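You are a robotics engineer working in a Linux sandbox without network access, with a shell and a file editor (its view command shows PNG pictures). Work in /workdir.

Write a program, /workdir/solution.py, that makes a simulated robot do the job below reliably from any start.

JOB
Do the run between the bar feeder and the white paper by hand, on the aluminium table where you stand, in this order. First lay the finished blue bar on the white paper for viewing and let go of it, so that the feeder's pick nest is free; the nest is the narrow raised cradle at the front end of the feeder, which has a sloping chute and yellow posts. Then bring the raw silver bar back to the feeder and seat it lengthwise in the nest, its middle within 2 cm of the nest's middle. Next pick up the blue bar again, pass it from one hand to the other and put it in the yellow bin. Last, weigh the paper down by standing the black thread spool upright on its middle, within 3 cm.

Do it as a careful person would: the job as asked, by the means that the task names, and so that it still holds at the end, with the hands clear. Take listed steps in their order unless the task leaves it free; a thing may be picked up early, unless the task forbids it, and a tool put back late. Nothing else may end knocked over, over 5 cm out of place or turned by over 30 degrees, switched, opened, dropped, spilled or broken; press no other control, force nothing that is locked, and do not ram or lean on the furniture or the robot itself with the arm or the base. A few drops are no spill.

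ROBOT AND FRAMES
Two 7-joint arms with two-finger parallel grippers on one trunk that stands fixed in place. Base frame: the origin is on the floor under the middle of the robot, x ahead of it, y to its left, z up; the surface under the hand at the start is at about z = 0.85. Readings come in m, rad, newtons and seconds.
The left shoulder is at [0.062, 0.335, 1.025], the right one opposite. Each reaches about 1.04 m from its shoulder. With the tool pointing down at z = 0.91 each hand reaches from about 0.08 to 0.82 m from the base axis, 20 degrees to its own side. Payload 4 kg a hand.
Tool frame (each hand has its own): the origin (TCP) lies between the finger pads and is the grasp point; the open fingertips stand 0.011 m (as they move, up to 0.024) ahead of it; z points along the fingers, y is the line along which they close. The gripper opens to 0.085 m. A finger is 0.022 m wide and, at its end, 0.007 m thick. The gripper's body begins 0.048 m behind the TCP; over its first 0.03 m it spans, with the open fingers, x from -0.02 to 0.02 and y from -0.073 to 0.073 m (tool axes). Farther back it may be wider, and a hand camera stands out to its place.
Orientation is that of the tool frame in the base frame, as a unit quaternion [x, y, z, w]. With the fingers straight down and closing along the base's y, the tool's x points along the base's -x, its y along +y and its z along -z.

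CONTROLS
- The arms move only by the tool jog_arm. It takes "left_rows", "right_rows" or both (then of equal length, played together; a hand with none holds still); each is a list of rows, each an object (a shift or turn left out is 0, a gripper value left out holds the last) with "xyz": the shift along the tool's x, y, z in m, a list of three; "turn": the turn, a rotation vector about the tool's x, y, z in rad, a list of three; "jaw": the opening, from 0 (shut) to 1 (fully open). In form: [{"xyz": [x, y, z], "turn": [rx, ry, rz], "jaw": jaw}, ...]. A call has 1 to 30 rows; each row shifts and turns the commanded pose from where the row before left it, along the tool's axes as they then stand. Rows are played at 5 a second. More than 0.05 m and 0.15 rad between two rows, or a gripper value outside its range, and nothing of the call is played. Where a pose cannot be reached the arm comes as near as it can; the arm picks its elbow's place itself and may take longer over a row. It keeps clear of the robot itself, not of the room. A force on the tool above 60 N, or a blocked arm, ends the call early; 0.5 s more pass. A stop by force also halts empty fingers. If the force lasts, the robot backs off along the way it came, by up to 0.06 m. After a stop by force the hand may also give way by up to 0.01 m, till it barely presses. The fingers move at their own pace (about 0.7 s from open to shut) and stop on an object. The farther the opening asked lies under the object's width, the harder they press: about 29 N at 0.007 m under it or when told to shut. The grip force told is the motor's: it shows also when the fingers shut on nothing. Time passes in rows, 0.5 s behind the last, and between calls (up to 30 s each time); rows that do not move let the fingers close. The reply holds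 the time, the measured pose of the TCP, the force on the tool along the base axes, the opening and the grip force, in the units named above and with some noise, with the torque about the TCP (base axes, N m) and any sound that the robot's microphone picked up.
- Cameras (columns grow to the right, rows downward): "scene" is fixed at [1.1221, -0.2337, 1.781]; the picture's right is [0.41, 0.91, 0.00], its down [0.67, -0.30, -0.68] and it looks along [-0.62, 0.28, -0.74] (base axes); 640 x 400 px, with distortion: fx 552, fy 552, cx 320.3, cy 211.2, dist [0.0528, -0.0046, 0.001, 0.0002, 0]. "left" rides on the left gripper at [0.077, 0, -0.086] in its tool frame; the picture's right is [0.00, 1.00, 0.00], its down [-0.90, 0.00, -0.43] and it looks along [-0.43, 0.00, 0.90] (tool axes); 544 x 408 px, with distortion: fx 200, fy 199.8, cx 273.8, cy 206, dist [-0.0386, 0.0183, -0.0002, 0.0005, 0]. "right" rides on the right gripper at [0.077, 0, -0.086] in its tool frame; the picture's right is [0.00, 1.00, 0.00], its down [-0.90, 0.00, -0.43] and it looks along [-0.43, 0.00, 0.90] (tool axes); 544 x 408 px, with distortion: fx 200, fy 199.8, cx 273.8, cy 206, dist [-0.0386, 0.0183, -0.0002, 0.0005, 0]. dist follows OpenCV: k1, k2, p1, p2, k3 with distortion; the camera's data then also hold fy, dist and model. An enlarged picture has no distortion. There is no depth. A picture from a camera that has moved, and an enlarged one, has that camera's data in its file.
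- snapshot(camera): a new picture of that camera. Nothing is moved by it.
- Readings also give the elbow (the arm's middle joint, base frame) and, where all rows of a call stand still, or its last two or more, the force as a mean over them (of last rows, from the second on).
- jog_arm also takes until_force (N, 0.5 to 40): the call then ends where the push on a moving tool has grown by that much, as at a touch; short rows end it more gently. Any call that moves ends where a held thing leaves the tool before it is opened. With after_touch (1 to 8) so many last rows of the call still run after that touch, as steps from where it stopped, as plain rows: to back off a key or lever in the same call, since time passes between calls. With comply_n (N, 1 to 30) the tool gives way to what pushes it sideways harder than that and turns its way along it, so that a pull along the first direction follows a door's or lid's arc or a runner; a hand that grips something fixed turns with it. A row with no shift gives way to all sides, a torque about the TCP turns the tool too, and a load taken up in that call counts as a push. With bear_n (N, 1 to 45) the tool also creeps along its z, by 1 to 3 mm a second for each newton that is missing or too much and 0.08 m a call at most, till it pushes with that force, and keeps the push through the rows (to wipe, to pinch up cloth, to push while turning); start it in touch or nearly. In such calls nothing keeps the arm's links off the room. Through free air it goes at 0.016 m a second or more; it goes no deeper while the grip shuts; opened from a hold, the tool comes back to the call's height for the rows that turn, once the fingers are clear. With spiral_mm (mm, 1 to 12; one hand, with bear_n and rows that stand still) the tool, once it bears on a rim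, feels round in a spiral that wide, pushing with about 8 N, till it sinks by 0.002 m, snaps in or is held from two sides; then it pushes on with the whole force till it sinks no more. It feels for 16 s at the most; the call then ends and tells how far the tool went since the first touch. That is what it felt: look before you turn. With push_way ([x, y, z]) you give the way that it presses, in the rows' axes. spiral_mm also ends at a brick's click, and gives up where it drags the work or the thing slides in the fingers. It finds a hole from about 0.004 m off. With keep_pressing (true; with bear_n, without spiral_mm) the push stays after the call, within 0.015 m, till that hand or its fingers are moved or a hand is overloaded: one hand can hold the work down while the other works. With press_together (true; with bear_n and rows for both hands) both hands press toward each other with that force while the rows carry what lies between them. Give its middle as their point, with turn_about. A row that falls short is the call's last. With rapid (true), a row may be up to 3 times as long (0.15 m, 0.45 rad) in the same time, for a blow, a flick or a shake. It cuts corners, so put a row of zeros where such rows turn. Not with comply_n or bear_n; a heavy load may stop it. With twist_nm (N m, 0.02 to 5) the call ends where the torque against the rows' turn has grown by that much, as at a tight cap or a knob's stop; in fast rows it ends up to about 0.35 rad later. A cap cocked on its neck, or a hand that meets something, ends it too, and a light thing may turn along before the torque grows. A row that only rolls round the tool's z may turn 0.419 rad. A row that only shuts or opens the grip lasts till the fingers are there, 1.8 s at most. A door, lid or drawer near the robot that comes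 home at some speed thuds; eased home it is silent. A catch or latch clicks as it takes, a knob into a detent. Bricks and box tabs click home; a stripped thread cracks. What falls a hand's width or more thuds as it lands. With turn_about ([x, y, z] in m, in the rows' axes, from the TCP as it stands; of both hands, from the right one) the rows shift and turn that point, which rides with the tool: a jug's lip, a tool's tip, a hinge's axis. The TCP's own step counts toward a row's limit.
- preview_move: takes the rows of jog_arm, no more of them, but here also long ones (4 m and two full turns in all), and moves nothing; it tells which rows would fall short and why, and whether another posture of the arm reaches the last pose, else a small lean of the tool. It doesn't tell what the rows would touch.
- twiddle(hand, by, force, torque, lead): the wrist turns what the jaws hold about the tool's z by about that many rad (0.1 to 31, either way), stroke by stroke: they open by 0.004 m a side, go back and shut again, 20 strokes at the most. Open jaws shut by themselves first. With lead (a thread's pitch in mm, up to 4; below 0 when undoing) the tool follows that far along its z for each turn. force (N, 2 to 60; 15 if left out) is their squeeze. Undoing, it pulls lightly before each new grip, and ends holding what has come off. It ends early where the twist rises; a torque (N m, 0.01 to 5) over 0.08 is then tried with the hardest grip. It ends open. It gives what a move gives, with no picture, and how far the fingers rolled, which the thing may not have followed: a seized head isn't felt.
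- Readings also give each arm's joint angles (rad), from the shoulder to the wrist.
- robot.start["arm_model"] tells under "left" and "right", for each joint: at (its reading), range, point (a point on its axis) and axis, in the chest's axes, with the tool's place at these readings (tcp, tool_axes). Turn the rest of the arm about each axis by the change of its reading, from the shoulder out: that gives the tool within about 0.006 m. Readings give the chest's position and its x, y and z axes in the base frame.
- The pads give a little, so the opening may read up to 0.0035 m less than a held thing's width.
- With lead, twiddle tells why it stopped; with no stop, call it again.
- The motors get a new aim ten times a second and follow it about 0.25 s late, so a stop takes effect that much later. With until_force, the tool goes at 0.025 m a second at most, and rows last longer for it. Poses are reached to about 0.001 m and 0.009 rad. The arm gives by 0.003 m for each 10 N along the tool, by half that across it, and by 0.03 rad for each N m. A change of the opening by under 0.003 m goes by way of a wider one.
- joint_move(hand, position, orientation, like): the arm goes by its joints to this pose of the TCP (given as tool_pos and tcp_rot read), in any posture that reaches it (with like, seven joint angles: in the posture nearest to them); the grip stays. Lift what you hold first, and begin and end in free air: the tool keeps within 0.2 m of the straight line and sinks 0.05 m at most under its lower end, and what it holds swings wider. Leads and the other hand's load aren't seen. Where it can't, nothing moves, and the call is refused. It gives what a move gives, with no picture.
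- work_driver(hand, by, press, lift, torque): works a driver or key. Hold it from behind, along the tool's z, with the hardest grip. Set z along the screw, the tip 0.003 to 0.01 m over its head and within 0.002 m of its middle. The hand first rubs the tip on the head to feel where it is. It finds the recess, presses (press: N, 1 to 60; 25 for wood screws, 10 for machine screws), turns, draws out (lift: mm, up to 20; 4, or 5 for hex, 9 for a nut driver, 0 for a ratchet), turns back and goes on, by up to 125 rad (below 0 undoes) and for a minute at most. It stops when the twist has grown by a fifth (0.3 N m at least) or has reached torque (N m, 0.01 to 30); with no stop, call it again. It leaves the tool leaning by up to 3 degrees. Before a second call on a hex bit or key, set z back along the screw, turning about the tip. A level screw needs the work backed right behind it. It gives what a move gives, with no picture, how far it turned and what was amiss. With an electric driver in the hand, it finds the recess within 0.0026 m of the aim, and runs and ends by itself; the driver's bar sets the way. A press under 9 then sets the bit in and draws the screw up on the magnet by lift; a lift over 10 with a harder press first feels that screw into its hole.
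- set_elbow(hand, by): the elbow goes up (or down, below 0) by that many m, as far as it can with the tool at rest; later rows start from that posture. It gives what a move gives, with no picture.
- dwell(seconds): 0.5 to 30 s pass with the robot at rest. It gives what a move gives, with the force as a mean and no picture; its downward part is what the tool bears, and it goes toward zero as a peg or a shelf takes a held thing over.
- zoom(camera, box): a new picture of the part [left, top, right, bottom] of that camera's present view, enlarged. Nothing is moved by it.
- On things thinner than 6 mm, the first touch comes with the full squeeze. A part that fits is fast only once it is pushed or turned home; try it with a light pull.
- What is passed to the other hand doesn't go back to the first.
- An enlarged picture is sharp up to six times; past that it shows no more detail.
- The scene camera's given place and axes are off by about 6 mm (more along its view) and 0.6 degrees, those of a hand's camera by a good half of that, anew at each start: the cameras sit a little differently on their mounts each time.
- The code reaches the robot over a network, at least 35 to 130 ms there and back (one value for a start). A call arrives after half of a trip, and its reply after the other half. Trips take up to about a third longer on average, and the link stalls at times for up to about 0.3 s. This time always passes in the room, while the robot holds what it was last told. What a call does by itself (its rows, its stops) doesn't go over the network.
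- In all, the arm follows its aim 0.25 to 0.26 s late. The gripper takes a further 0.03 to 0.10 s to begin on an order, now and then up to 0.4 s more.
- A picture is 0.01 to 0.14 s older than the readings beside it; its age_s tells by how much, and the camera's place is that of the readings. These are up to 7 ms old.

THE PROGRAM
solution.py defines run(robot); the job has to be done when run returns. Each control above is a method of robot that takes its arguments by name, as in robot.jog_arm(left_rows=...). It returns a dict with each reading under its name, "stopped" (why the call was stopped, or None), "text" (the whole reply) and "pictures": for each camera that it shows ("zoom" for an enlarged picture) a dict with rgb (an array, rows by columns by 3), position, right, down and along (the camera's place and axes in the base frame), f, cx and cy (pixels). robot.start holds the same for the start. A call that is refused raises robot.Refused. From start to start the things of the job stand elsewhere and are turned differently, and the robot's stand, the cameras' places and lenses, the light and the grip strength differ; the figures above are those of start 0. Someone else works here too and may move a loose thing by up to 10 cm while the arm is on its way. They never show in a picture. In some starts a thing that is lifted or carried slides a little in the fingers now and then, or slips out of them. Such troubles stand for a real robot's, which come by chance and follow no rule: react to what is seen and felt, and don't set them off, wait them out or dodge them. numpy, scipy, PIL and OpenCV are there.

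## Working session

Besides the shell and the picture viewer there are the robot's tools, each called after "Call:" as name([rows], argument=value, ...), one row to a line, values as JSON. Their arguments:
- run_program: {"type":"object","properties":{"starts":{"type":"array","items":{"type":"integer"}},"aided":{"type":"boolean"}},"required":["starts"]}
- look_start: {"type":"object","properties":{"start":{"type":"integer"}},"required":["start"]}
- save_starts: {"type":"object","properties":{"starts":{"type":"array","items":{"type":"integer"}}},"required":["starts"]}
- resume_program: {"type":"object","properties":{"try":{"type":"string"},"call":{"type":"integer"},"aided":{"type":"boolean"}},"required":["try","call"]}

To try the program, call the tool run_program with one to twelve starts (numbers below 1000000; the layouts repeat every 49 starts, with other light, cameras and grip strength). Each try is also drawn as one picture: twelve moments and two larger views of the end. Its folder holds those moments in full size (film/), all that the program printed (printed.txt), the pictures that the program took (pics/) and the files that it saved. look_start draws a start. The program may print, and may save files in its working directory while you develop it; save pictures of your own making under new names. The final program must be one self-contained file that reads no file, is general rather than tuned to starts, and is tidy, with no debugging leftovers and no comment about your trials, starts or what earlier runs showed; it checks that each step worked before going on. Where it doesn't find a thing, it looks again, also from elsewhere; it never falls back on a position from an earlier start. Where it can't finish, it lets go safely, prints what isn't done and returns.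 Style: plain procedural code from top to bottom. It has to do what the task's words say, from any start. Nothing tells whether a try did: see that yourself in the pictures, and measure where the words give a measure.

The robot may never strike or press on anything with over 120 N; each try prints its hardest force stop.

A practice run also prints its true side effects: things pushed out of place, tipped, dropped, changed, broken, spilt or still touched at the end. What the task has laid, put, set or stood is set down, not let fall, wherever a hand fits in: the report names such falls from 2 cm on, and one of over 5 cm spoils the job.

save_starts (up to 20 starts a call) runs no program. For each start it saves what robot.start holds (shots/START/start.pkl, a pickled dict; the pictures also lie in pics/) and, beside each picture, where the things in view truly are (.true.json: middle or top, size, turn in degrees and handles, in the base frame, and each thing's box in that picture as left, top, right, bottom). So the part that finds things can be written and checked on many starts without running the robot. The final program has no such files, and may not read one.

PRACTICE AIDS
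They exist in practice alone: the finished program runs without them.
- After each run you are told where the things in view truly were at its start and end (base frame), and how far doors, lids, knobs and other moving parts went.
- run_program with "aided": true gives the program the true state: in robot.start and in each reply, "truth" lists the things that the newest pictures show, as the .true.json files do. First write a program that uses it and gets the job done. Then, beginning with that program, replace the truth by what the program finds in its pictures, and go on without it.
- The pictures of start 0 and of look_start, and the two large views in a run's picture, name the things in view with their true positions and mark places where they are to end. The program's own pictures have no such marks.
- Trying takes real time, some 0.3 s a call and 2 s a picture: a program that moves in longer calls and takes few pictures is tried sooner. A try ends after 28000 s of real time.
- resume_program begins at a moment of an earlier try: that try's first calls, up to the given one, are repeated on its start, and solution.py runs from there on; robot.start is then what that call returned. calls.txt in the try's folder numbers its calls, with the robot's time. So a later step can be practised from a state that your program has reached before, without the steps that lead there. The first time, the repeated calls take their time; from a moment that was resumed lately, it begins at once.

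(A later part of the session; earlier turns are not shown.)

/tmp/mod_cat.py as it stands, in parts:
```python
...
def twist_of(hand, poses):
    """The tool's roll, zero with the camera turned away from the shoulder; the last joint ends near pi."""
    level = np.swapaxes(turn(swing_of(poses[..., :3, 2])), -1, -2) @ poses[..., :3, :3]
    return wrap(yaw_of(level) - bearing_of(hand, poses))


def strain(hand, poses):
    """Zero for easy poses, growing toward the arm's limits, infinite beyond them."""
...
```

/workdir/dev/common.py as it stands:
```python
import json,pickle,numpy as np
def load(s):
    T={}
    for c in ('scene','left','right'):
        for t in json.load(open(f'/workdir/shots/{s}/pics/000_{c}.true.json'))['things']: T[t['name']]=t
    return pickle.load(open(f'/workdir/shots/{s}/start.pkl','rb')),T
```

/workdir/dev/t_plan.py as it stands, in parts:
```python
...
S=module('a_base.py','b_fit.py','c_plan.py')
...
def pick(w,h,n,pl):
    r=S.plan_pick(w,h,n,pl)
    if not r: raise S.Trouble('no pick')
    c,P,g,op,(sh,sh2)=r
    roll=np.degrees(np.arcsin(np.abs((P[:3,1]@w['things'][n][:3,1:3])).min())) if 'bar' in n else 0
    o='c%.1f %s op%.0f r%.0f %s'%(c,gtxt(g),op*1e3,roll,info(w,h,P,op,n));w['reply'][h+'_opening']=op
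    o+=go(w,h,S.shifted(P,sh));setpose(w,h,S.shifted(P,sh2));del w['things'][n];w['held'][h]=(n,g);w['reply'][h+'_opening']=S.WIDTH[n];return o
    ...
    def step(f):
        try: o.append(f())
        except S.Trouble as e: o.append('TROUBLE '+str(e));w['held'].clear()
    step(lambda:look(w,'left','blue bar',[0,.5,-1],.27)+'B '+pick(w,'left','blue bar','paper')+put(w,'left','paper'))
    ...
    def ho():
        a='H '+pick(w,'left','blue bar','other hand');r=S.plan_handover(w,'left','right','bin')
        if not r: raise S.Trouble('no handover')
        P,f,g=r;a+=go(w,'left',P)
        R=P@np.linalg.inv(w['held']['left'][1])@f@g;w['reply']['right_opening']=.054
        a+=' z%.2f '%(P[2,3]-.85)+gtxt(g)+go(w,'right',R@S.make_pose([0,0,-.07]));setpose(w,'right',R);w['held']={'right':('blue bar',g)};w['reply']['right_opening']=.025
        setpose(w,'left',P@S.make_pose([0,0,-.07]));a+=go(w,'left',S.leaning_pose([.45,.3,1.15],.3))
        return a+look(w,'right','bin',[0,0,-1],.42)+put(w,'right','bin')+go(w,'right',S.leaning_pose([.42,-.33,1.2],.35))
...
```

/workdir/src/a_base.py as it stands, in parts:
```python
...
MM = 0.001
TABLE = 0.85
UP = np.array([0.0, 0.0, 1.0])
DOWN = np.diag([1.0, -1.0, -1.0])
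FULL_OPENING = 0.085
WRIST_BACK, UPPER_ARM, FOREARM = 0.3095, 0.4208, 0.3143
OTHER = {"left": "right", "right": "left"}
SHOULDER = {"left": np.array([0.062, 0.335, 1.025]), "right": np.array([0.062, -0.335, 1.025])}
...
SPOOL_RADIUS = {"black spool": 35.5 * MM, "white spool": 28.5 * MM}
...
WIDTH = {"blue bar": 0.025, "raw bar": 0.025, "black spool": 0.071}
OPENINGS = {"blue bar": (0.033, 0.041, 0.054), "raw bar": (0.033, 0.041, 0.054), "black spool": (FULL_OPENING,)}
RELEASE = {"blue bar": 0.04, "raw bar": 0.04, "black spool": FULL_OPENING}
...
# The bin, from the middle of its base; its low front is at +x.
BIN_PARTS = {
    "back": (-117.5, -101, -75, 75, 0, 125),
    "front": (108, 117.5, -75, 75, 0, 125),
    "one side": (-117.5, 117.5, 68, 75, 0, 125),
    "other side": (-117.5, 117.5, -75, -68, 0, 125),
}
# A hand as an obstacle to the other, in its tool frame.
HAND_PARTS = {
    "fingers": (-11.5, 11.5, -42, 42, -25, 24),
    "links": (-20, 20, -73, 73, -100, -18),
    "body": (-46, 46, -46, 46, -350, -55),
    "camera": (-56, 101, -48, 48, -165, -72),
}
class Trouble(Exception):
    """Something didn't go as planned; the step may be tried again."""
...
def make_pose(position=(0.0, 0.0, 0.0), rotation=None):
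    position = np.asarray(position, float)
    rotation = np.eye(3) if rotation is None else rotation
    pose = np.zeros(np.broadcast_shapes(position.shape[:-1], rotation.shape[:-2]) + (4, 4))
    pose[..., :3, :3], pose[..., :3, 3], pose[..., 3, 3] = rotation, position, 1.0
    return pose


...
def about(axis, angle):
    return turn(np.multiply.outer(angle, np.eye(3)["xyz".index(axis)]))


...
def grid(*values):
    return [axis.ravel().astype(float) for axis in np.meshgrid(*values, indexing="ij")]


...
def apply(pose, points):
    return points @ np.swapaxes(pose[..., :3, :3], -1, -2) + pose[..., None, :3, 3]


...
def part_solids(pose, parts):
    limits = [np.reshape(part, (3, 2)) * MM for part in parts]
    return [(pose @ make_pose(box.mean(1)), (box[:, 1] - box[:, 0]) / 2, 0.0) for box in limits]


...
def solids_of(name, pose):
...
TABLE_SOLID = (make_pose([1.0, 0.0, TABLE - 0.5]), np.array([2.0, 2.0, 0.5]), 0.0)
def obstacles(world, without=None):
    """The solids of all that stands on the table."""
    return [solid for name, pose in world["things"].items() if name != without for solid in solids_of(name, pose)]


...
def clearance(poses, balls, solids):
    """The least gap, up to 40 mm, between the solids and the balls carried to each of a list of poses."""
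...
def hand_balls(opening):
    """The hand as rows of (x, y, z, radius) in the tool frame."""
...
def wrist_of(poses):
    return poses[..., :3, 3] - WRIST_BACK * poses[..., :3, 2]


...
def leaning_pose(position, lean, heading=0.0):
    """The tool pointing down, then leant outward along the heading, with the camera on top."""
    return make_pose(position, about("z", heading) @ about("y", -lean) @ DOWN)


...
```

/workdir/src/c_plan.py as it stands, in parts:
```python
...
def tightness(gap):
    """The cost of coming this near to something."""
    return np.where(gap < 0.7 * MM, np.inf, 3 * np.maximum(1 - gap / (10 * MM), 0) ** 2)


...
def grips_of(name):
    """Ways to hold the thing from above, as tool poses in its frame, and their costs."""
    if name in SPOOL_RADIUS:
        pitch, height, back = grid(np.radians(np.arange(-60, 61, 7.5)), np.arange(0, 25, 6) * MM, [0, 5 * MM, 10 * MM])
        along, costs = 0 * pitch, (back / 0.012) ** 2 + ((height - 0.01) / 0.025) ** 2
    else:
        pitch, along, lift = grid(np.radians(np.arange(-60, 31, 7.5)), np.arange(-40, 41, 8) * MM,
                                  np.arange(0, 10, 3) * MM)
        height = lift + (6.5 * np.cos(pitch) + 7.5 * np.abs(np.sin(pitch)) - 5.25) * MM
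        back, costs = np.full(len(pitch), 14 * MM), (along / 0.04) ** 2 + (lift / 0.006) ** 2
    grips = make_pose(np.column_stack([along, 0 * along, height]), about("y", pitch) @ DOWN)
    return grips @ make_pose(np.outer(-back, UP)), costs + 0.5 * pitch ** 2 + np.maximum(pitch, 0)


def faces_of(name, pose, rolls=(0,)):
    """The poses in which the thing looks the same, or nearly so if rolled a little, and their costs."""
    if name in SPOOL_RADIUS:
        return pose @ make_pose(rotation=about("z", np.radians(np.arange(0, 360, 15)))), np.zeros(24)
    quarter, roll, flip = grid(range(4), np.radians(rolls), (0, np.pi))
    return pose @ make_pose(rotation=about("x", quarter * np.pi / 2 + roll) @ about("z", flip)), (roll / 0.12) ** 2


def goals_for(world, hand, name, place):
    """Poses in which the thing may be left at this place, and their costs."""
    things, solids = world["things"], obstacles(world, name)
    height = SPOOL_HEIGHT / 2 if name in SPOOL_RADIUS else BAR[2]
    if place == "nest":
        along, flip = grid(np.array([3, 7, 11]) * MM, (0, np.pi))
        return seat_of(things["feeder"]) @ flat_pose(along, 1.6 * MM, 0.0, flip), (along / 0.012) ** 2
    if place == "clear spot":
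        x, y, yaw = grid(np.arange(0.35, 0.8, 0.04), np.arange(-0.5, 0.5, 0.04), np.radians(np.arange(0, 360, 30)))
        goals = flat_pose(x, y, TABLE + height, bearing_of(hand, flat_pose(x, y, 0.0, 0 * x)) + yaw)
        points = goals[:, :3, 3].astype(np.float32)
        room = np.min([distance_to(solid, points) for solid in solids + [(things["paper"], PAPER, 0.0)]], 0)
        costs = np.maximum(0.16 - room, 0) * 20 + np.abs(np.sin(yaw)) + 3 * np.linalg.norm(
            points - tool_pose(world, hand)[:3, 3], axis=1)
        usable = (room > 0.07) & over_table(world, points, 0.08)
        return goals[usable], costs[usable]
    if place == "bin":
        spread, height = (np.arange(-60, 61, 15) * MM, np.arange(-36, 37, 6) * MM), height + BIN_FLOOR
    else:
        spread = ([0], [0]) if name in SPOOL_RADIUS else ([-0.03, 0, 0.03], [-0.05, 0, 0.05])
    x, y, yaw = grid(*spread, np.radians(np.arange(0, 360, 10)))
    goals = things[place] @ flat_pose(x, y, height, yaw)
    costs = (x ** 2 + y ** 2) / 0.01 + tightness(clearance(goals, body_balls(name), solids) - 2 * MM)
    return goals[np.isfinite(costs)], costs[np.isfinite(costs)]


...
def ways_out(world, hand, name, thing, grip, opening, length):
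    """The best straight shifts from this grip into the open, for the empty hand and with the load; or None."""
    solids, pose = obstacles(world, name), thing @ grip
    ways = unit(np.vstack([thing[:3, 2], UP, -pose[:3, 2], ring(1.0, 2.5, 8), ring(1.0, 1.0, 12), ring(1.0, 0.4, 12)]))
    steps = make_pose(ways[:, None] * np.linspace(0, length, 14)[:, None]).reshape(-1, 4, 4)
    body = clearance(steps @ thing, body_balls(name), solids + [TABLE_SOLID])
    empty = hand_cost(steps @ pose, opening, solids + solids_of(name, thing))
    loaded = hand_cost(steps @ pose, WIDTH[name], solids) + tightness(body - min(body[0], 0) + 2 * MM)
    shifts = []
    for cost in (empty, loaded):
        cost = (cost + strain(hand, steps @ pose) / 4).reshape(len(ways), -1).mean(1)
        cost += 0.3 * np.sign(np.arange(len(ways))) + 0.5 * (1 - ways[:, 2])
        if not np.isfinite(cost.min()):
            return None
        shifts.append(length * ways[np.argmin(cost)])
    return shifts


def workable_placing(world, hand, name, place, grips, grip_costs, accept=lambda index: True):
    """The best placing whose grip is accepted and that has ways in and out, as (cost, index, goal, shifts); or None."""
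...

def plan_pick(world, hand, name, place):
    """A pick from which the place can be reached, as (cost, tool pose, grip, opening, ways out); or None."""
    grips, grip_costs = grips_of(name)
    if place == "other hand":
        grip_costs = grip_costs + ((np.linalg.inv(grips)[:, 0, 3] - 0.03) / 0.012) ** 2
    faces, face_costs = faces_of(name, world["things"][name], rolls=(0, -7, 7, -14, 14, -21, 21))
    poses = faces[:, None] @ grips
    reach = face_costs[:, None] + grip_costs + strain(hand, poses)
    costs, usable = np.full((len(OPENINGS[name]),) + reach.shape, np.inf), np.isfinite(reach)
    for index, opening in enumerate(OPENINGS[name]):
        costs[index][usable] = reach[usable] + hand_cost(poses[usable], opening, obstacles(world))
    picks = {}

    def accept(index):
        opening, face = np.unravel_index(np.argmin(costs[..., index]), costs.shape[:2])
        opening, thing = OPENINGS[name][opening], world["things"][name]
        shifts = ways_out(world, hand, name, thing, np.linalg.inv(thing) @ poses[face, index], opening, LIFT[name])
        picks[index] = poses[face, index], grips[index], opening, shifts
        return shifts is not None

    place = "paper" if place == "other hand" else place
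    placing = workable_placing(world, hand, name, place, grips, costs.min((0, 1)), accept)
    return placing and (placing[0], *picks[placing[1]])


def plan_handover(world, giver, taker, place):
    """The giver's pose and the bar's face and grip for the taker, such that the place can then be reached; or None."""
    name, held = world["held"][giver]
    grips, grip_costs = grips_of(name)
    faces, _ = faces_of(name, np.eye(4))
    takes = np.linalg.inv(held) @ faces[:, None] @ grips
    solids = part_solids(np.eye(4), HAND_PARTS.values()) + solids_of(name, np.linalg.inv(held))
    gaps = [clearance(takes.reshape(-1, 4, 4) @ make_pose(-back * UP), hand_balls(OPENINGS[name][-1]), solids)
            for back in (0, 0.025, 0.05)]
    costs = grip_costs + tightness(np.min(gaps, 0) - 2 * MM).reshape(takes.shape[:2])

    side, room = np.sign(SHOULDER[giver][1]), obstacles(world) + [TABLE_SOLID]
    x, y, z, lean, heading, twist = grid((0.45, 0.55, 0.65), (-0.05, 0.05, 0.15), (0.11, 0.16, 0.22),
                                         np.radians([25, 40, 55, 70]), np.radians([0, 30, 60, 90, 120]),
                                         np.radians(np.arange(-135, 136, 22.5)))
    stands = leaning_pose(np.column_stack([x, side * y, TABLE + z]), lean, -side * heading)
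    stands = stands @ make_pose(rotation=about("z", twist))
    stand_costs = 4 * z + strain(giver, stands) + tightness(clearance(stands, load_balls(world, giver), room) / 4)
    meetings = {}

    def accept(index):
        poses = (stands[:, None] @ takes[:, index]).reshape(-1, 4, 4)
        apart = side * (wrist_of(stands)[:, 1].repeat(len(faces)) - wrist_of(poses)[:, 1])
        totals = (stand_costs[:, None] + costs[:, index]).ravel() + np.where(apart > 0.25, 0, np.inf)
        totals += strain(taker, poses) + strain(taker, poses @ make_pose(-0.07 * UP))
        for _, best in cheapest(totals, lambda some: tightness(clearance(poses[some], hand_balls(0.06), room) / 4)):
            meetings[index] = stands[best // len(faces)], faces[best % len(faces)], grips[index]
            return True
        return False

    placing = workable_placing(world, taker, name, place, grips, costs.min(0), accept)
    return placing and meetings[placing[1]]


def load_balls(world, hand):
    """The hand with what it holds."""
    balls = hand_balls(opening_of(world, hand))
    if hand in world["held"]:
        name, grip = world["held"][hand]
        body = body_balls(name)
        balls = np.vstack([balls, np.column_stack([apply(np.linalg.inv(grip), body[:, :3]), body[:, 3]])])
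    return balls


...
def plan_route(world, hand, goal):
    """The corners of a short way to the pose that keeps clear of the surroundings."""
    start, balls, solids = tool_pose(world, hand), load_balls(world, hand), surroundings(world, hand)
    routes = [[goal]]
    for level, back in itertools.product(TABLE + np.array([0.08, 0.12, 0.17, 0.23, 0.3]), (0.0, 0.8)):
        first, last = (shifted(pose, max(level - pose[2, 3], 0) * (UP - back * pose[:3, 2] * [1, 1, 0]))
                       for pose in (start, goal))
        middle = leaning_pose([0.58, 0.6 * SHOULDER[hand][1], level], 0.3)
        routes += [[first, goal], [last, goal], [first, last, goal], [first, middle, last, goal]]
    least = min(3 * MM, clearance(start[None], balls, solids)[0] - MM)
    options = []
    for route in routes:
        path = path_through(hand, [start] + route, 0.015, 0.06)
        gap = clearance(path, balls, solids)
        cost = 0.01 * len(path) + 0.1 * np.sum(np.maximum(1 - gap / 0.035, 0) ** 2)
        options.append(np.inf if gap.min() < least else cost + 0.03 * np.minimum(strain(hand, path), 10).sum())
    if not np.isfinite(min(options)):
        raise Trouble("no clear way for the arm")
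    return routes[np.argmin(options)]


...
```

View /workdir/dev/v.png

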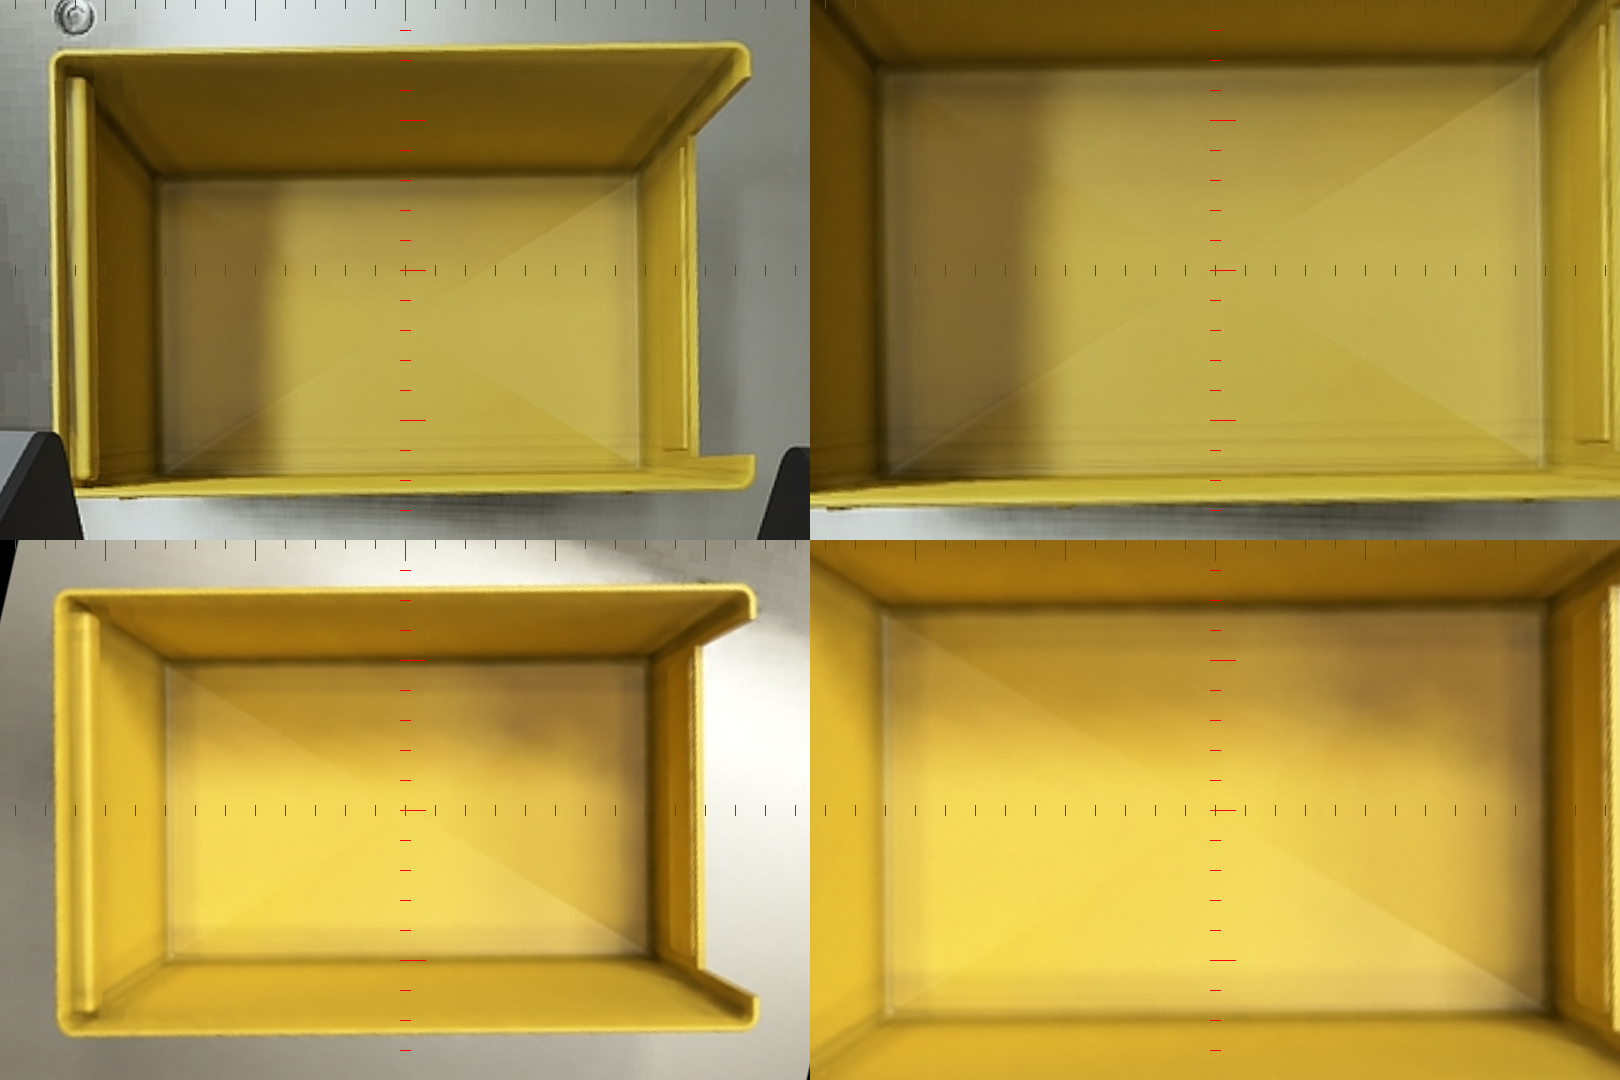

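```bash
cd /workdir; python3 - <<'E'
p='src/a_base.py';s=open(p).read()
a=s.index('BIN_PARTS = {');b=s.index('# A hand as an obstacle')
s=s[:a]+'''BIN_PARTS = {
    "back": (-117.5, -110, -75, 75, 0, 125),
    "back lip": (-117.5, -101, -75, 75, 105, 125),
    "front": (109, 116, -75, 75, 0, 80),
    "one corner": (112, 117.5, 61, 75, 0, 125),
    "other corner": (112, 117.5, -75, -61, 0, 125),
    "one side": (-117.5, 117.5, 71, 75, 0, 125),
    "other side": (-117.5, 117.5, -75, -71, 0, 125),
    "one foot": (-117.5, 117.5, 68.5, 75, 0, 70),
    "other foot": (-117.5, 117.5, -75, -68.5, 0, 70),
}
'''+s[b:]
open(p,'w').write(s)
p='src/c_plan.py';s=open(p).read()
a=s.index('def faces_of');b=s.index('def goals_for')
s=s[:a]+'''def faces_of(name, pose, slanted=False):
    """The poses in which the thing looks the same, and their costs; or poses a little off these, for tight spots."""
    if name in SPOOL_RADIUS:
        return pose @ make_pose(rotation=about("z", np.radians(np.arange(0, 360, 15)))), np.zeros(24)
    rolls = [side * roll for side in (-1, 1) for roll in (6, 11, 15, 18, 21)] if slanted else [0]
    quarter, roll, aside, flip = grid(range(4), np.radians(rolls), (0, 4, 8, 11) if slanted else [0], (0, np.pi))
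    off = make_pose(np.outer(-np.sign(roll) * aside * MM, [0, 1, 0]), about("x", roll) @ about("z", flip))
    return pose @ make_pose(rotation=about("x", quarter * np.pi / 2)) @ off, 4 * np.abs(roll) + aside / 30


'''+s[b:]
s=s.replace('def plan_pick(world, hand, name, place):','def plan_pick(world, hand, name, place, slanted=False):')
s=s.replace('''world["things"][name], rolls=(0, -7, 7, -14, 14, -21, 21))''','''world["things"][name], slanted)''')
open(p,'w').write(s)
p='src/a_base.py';s=open(p).read()
s=s.replace('(0.033, 0.041, 0.054), "raw bar": (0.033, 0.041, 0.054)','(0.033, 0.041, 0.052), "raw bar": (0.033, 0.041, 0.052)')
open(p,'w').write(s)
p='dev/t_plan.py';s=open(p).read()
s=s.replace('''    if not r: raise S.Trouble('no pick')
''','''    if not r or r[0]>3:
        print('  square',r and round(r[0],1));r=min([x for x in (r,S.plan_pick(w,h,n,pl,True)) if x],key=lambda x:x[0],default=None)
    if not r: raise S.Trouble('no pick')
''').replace("except S.Trouble as e: o.append('TROUBLE '+str(e));","except S.Trouble as e: import traceback;o.append('TROUBLE '+str(e)+str([(f.lineno,f.colno) for f in traceback.extract_tb(e.__traceback__)]));")
open(p,'w').write(s)
E
cd dev; export OMP_NUM_THREADS=1 OPENBLAS_NUM_THREADS=1; python3 t_plan.py '(3,10,8,19)' > o1.txt 2>&1 & (sleep 1; python3 t_plan.py '(26,32,35,4)' > o2.txt 2>&1); wait; cat o1.txt o2.txt | sed 's/ st0.0//g; s/ r0//g; s/ gap40//g'
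```

```text
  square None
3 B c1.4 p-38 a-40 h4 op41 gap8 ROUTEGAP8> | R c3.4 p-45 a0 h11 op52 r15 gap6> gap7 | H c1.2 p-38 a-40 h4 op52 z0.11 p-30 a32 h4> gap6 st0.7 ROUTEGAP6 | S c0.7 p-45 a10 h8 op85> t49
  square None
10 B c5.3 p-45 a-8 h11 op41 r18 gap1 st0.1> gap27 | R c1.3 p-45 a0 h8 op52> gap5 | H c1.2 p-38 a-40 h4 op52 gap35 z0.11 p-15 a0 h3> gap11 | S c0.7 p-45 a10 h8 op85> gap17 t30
8 B c2.1 p-53 a-32 h5 op33 gap5 ROUTEGAP6> | R c1.0 p-15 a-8 h6 op52> gap7 | H c0.7 p-15 a-32 h3 op52 z0.11 p-15 a0 h3> gap11 | S c0.3 p-15 a4 h-2 op85> t23
19 B c1.3 p-22 a24 h7 op41 gap6 st0.2> | R c1.0 p-15 a-8 h6 op52> gap7 | TROUBLE no clear way for the arm[(45, 22), (54, 42), (14, 6), (969, 8)] | S c0.3 p-15 a4 h-2 op85> t13
  square None
26 B c3.4 p-22 a32 h7 op52 r11 gap3> | R c1.0 p-15 a-8 h6 op52> gap7 | H c0.7 p-15 a-32 h3 op52 z0.11 p-15 a0 h3> gap11 | S c0.3 p-15 a4 h-2 op85> t36
32 B c2.0 p-45 a-32 h5 op52 gap13 st1.1 ROUTEGAP7 ROUTESTRAIN1> ROUTEGAP4 | R c1.0 p-15 a-8 h6 op52> gap7 | H c0.7 p-15 a-32 h3 op52 z0.11 p-15 a0 h3> gap11 | S c0.3 p-15 a4 h-2 op85> t23
  square None
35 B c3.5 p-30 a8 h7 op52 r6 gap1> | R c1.1 p-30 a-8 h7 op52> gap7 | H c0.7 p-22 a-32 h4 op52 z0.11 p-15 a0 h3> gap11 | S c0.4 p-22 a5 h-1 op85> t37
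4 B c1.4 p-38 a32 h4 op41 gap8 st0.4> | R c1.0 p-15 a-8 h6 op52> gap7 | H c0.7 p-15 a-32 h3 op52 z0.11 p-15 a0 h3> gap11 | S c0.3 p-15 a4 h-2 op85 gap15> t16
```

```bash
cd /workdir; python3 - <<'E'
p='src/c_plan.py';s=open(p).read()
s=s.replace('''    return np.where(gap < 0.7 * MM, np.inf, 3 * np.maximum(1 - gap / (10 * MM), 0) ** 2)''','''    cost = 3 * np.maximum(1 - gap / (10 * MM), 0) ** 2 + np.maximum(3.5 - gap / MM, 0) ** 2
    return np.where(gap < 0.5 * MM, np.inf, cost)''')
s=s.replace('tightness(body - min(body[0], 0) + 2 * MM)','tightness(body - min(body[0], 0) + 3 * MM)')
open(p,'w').write(s)
p='dev/t_plan.py';s=open(p).read()
s=s.replace("w['reply']['right_opening']=.054","w['reply']['right_opening']=.052;print('  HO',P[:3,3],'L',P[:3,2],'R',R[:3,2],'Rx',R[:3,0],'tw',S.twist_of('left',P).round(1),S.twist_of('right',R).round(1),'st',S.strain('left',P[None]),S.strain('right',R[None]))")
open(p,'w').write(s)
E
cd dev; export OMP_NUM_THREADS=1 OPENBLAS_NUM_THREADS=1; python3 t_plan.py '(3,10,19)' > o1.txt 2>&1 & (sleep 1; python3 t_plan.py '(26,35,14)' > o2.txt 2>&1); wait; cat o1.txt o2.txt | sed 's/ st0.0//g; s/ r0//g; s/ gap40//g'
```

```text
  square None
  HO [0.45 0.05 0.96] L [ 0.    -0.819 -0.574] R [ 0.397  0.247 -0.884] Rx [ 0.687 -0.719  0.107] tw 0.6 -1.4 st [0.] [0.]
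3 B c1.4 p-38 a-40 h4 op41 gap8 ROUTEGAP8> | R c3.4 p-45 a0 h11 op52 r15 gap6> gap7 | H c1.2 p-38 a-40 h4 op52 z0.11 p-30 a32 h4> gap6 st0.7 ROUTEGAP6 | S c0.7 p-45 a10 h8 op85> t49
  square None
  HO [0.65 0.15 0.96] L [ 0.    -0.643 -0.766] R [ 0.18   0.845 -0.503] Rx [-0.807  0.419  0.416] tw -0.1 1.8 st [0.] [0.015]
10 B c7.0 p-53 a0 h14 op52 r21 gap3> | R c1.3 p-45 a0 h8 op52> gap5 | H c1.3 p-38 a-40 h4 op52 st0.1 z0.11 p-15 a0 h3> gap11 | S c0.7 p-45 a10 h8 op85> gap17 t30
  HO [0.55 0.15 1.01] L [ 0.47  -0.814 -0.342] R [-0.161  0.986 -0.036] Rx [ 0.661  0.081 -0.746] tw 1.7 -1.4 st [0.1] [0.861]
19 B c1.3 p-22 a24 h7 op41 gap6 st0.2> | R c1.0 p-15 a-8 h6 op52> gap7 | TROUBLE no clear way for the arm[(45, 22), (54, 42), (14, 6), (970, 8)] | S c0.3 p-15 a4 h-2 op85> t19
  square None
  HO [ 0.45 -0.05  0.96] L [ 0.    -0.643 -0.766] R [-0.506  0.702 -0.501] Rx [ 0.843  0.526 -0.115] tw -1.6 -0.1 st [0.] [0.]
26 B c3.5 p-22 a32 h7 op52 r11 gap3> | R c1.0 p-15 a-8 h6 op52> gap7 | H c0.7 p-15 a-32 h3 op52 z0.11 p-15 a0 h3> gap11 | S c0.3 p-15 a4 h-2 op85> t35
  square None
  HO [ 0.45 -0.05  0.96] L [ 0.    -0.643 -0.766] R [-0.506  0.702 -0.501] Rx [ 0.843  0.526 -0.115] tw -1.6 -0.1 st [0.] [0.]
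35 B c5.1 p-22 a8 h10 op52 r18 gap3 st0.1> | R c1.1 p-30 a-8 h7 op52> gap7 | H c0.7 p-15 a-32 h3 op52 z0.11 p-15 a0 h3> gap11 | S c0.4 p-22 a5 h-1 op85> t36
  HO [0.55 0.15 1.01] L [ 0.47  -0.814 -0.342] R [-0.161  0.986 -0.036] Rx [ 0.661  0.081 -0.746] tw 1.7 -1.4 st [0.1] [0.861]
14 B c0.0 p-7 a0 h2 op52 gap16> | R c1.0 p-15 a-8 h6 op52> gap7 | H c0.7 p-7 a-24 h2 op52 z0.16 p-22 a16 h4> gap11 | S c0.3 p-15 a4 h-2 op85 gap8> t22
```

```bash
cd /workdir; python3 - <<'E'
p='src/c_plan.py';s=open(p).read()
a=s.index('def plan_handover');b=s.index('def load_balls')
s=s[:a]+'''def plan_handover(world, giver, taker, place):
    """The giver's pose and the bar's face and grip for the taker, such that the place can then be reached; or None."""
    name, held = world["held"][giver]
    grips, grip_costs = grips_of(name)
    faces, _ = faces_of(name, np.eye(4))
    takes = (np.linalg.inv(held) @ faces[:, None] @ grips).reshape(-1, 4, 4)
    solids = part_solids(np.eye(4), HAND_PARTS.values()) + solids_of(name, np.linalg.inv(held))
    gaps = [clearance(takes @ make_pose(-back * UP), hand_balls(OPENINGS[name][-1]), solids) for back in (0, 0.03, 0.06)]
    costs = np.tile(grip_costs, len(faces)) + tightness(np.min(gaps, 0) - 2 * MM)

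    side = np.sign(SHOULDER[giver][1])
    lean, heading, twist = np.radians(grid((15, 30, 45, 60), (0, 30, 60, 90, 120), np.arange(-135, 136, 15)))
    stands = leaning_pose([0.55, 0.0, TABLE + 0.15], lean, -side * heading) @ make_pose(rotation=about("z", twist))
    ease, turned = strain(giver, stands) + 0.3 * lean ** 2, np.zeros(len(takes), int)
    for index in np.flatnonzero(np.isfinite(costs)):
        poses = stands @ takes[index]
        apart = side * (wrist_of(stands) - wrist_of(poses))[:, 1]
        meeting = ease + strain(taker, poses) + 1 + poses[:, 2, 2] + (np.maximum(0.35 - apart, 0) / 0.1) ** 2
        costs[index], turned[index] = costs[index] + meeting.min(), np.argmin(meeting)
    costs = costs.reshape(len(faces), len(grips))
    placing = workable_placing(world, taker, name, place, grips, costs.min(0))
    if not placing:
        return None

    face, room = np.argmin(costs[:, placing[1]]), obstacles(world) + [TABLE_SOLID]
    index = face * len(grips) + placing[1]
    x, y, z = grid(np.arange(0.45, 0.66, 0.05), np.arange(-0.1, 0.16, 0.05), np.arange(0.09, 0.25, 0.03))
    poses = make_pose(np.column_stack([x, side * y, TABLE + z]), stands[turned[index], :3, :3])
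    totals = 4 * z + np.hypot(x - 0.55, y) + tightness(clearance(poses, load_balls(world, giver), room) / 4)
    for back in (0, 0.07):
        meets = poses @ takes[index] @ make_pose(-back * UP)
        totals += strain(taker, meets) + strain(giver, poses @ make_pose(-back * UP))
        totals += tightness(clearance(meets, hand_balls(FULL_OPENING), room) / 4)
    return (poses[np.argmin(totals)], faces[face], grips[placing[1]]) if np.isfinite(totals.min()) else None


'''+s[b:]
s=s.replace('''((np.linalg.inv(grips)[:, 0, 3] - 0.03) / 0.012) ** 2''','''((apply(grips, PINCH[None])[:, 0, 0] + 0.036) / 0.008) ** 2''')
s=s.replace('np.full(len(pitch), 14 * MM)','np.full(len(pitch), PINCH[2])')
s=s.replace('''        routes += [[first, goal], [last, goal], [first, last, goal], [first, middle, last, goal]]
''','''        routes += [[first, goal], [last, goal], [first, last, goal], [first, middle, last, goal]]
        routes += [[first, goal @ make_pose(-0.08 * UP), goal], [start @ make_pose(-0.08 * UP), last, goal]]
''')
open(p,'w').write(s)
p='src/a_base.py';s=open(p).read()
s=s.replace('''FULL_OPENING = 0.085
''','''FULL_OPENING = 0.085
PINCH = np.array([0.0, 0.0, 0.014])  # where the fingertips hold a bar, in the tool frame
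''')
open(p,'w').write(s)
E
cd dev; export OMP_NUM_THREADS=1 OPENBLAS_NUM_THREADS=1; python3 t_plan.py '(3,0,19,7,2)' > o1.txt 2>&1 & (sleep 1; python3 t_plan.py '(5,9,14,20,33)' > o2.txt 2>&1); wait; cat o1.txt o2.txt | sed 's/ st0.0//g; s/ r0//g; s/ gap40//g'
```

```text
  square None
  HO [0.55 0.   0.97] L [ 0.    -0.707 -0.707] R [-0.089  0.455 -0.886] Rx [ 0.845 -0.436 -0.31 ] tw 1.1 -1.0 st [0.] [0.]
3 B c1.4 p-38 a-40 h4 op41 gap8 ROUTEGAP8> | R c3.4 p-45 a0 h11 op52 r15 gap6> gap7 | H c1.1 p-38 a-32 h4 op52 z0.12 p-30 a40 h4> gap6 st0.3 ROUTEGAP5 ROUTESTRAIN4 | S c0.7 p-45 a10 h8 op85> t50
  HO [ 0.55 -0.05  0.94] L [ 0.433 -0.75  -0.5  ] R [-0.286  0.478 -0.831] Rx [0.732 0.668 0.132] tw -1.7 0.3 st [0.] [0.]
0 B c0.0 p-15 a0 h3 op52 gap37> | R c1.0 p-15 a-8 h6 op52> gap7 | H c0.9 p-15 a-32 h3 op52 z0.09 p-15 a0 h3> gap11 | S c0.3 p-15 a4 h-2 op85> t27
  HO [ 0.55 -0.05  0.94] L [ 0.433 -0.75  -0.5  ] R [-0.369  0.376 -0.85 ] Rx [ 0.763  0.644 -0.046] tw -1.7 0.2 st [0.] [0.]
19 B c1.3 p-22 a24 h7 op41 gap6 st0.2> | R c1.0 p-15 a-8 h6 op52> gap7 | H c0.9 p-7 a-32 h2 op52 z0.09 p-7 a-16 h2> gap8 | S c0.3 p-15 a4 h-2 op85> t28
  HO [0.55 0.   0.94] L [ 0.433 -0.75  -0.5  ] R [-0.369  0.376 -0.85 ] Rx [ 0.763  0.644 -0.046] tw -1.8 0.1 st [0.004] [0.]
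7 B c0.0 p-7 a0 h2 op52> | R c1.0 p-15 a-8 h6 op52 gap33> gap7 | H c0.9 p-7 a-32 h2 op52 z0.09 p-7 a-16 h2> gap8 | S c0.3 p-15 a4 h-2 op85> t26
  HO [ 0.55 -0.05  0.94] L [ 0.433 -0.75  -0.5  ] R [-0.286  0.478 -0.831] Rx [0.732 0.668 0.132] tw -1.7 0.3 st [0.] [0.]
2 B c0.1 p-30 a0 h4 op52> | R c1.0 p-15 a-8 h6 op52> gap7 | H c0.9 p-15 a-32 h3 op52 z0.09 p-15 a0 h3> gap11 | S c0.3 p-15 a4 h-2 op85 gap36> t27
  HO [ 0.55 -0.05  0.94] L [-0.433 -0.75  -0.5  ] R [ 0.339  0.631 -0.698] Rx [-0.4    0.768  0.5  ] tw -0.1 1.4 st [0.] [0.]
5 B c0.4 p-53 a0 h5 op52 gap16> | R c1.3 p-45 a0 h8 op52 gap34> gap5 | H c1.2 p-45 a-32 h5 op52 z0.09 p-22 a8 h4> gap10 | S c0.7 p-45 a10 h8 op85> t25
  HO [ 0.55 -0.05  0.94] L [ 0.433 -0.75  -0.5  ] R [-0.286  0.478 -0.831] Rx [0.732 0.668 0.132] tw -1.7 0.3 st [0.] [0.]
9 B c0.0 p-15 a0 h3 op52 gap32> | R c1.0 p-15 a-8 h6 op52> gap7 | H c0.9 p-15 a-32 h3 op52 z0.09 p-15 a0 h3> gap11 | S c0.3 p-15 a4 h-2 op85 gap24> t28
  HO [ 0.55 -0.05  0.94] L [ 0.433 -0.75  -0.5  ] R [-0.369  0.376 -0.85 ] Rx [ 0.763  0.644 -0.046] tw -1.7 0.2 st [0.] [0.]
14 B c0.0 p-7 a0 h2 op52 gap16> | R c1.0 p-15 a-8 h6 op52> gap7 | H c0.9 p-7 a-32 h2 op52 z0.09 p-7 a-16 h2> gap8 | S c0.3 p-15 a4 h-2 op85 gap8> t27
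  HO [0.55 0.   0.94] L [ 0.433 -0.75  -0.5  ] R [-0.286  0.478 -0.831] Rx [0.732 0.668 0.132] tw -1.8 0.2 st [0.004] [0.]
20 B c0.1 p-30 a0 h4 op52> | R c1.0 p-15 a-8 h6 op52> gap7 | H c0.9 p-15 a-32 h3 op52 z0.09 p-15 a0 h3> gap11 | S c0.3 p-15 a4 h-2 op85> t30
  HO [ 0.55 -0.05  0.94] L [ 0.433 -0.75  -0.5  ] R [-0.361  0.364 -0.859] Rx [ 0.826  0.552 -0.113] tw -1.7 0.1 st [0.] [0.]
33 B c0.1 p-22 a0 h4 op52 gap35> | R c2.3 p-22 a-8 h7 op41 gap6 st0.7> gap6 | H c0.9 p-0 a-32 h1 op52 z0.09 p-7 a-16 h2> gap8 | S c0.3 p-7 a2 h-2 op85 gap25> t24
```

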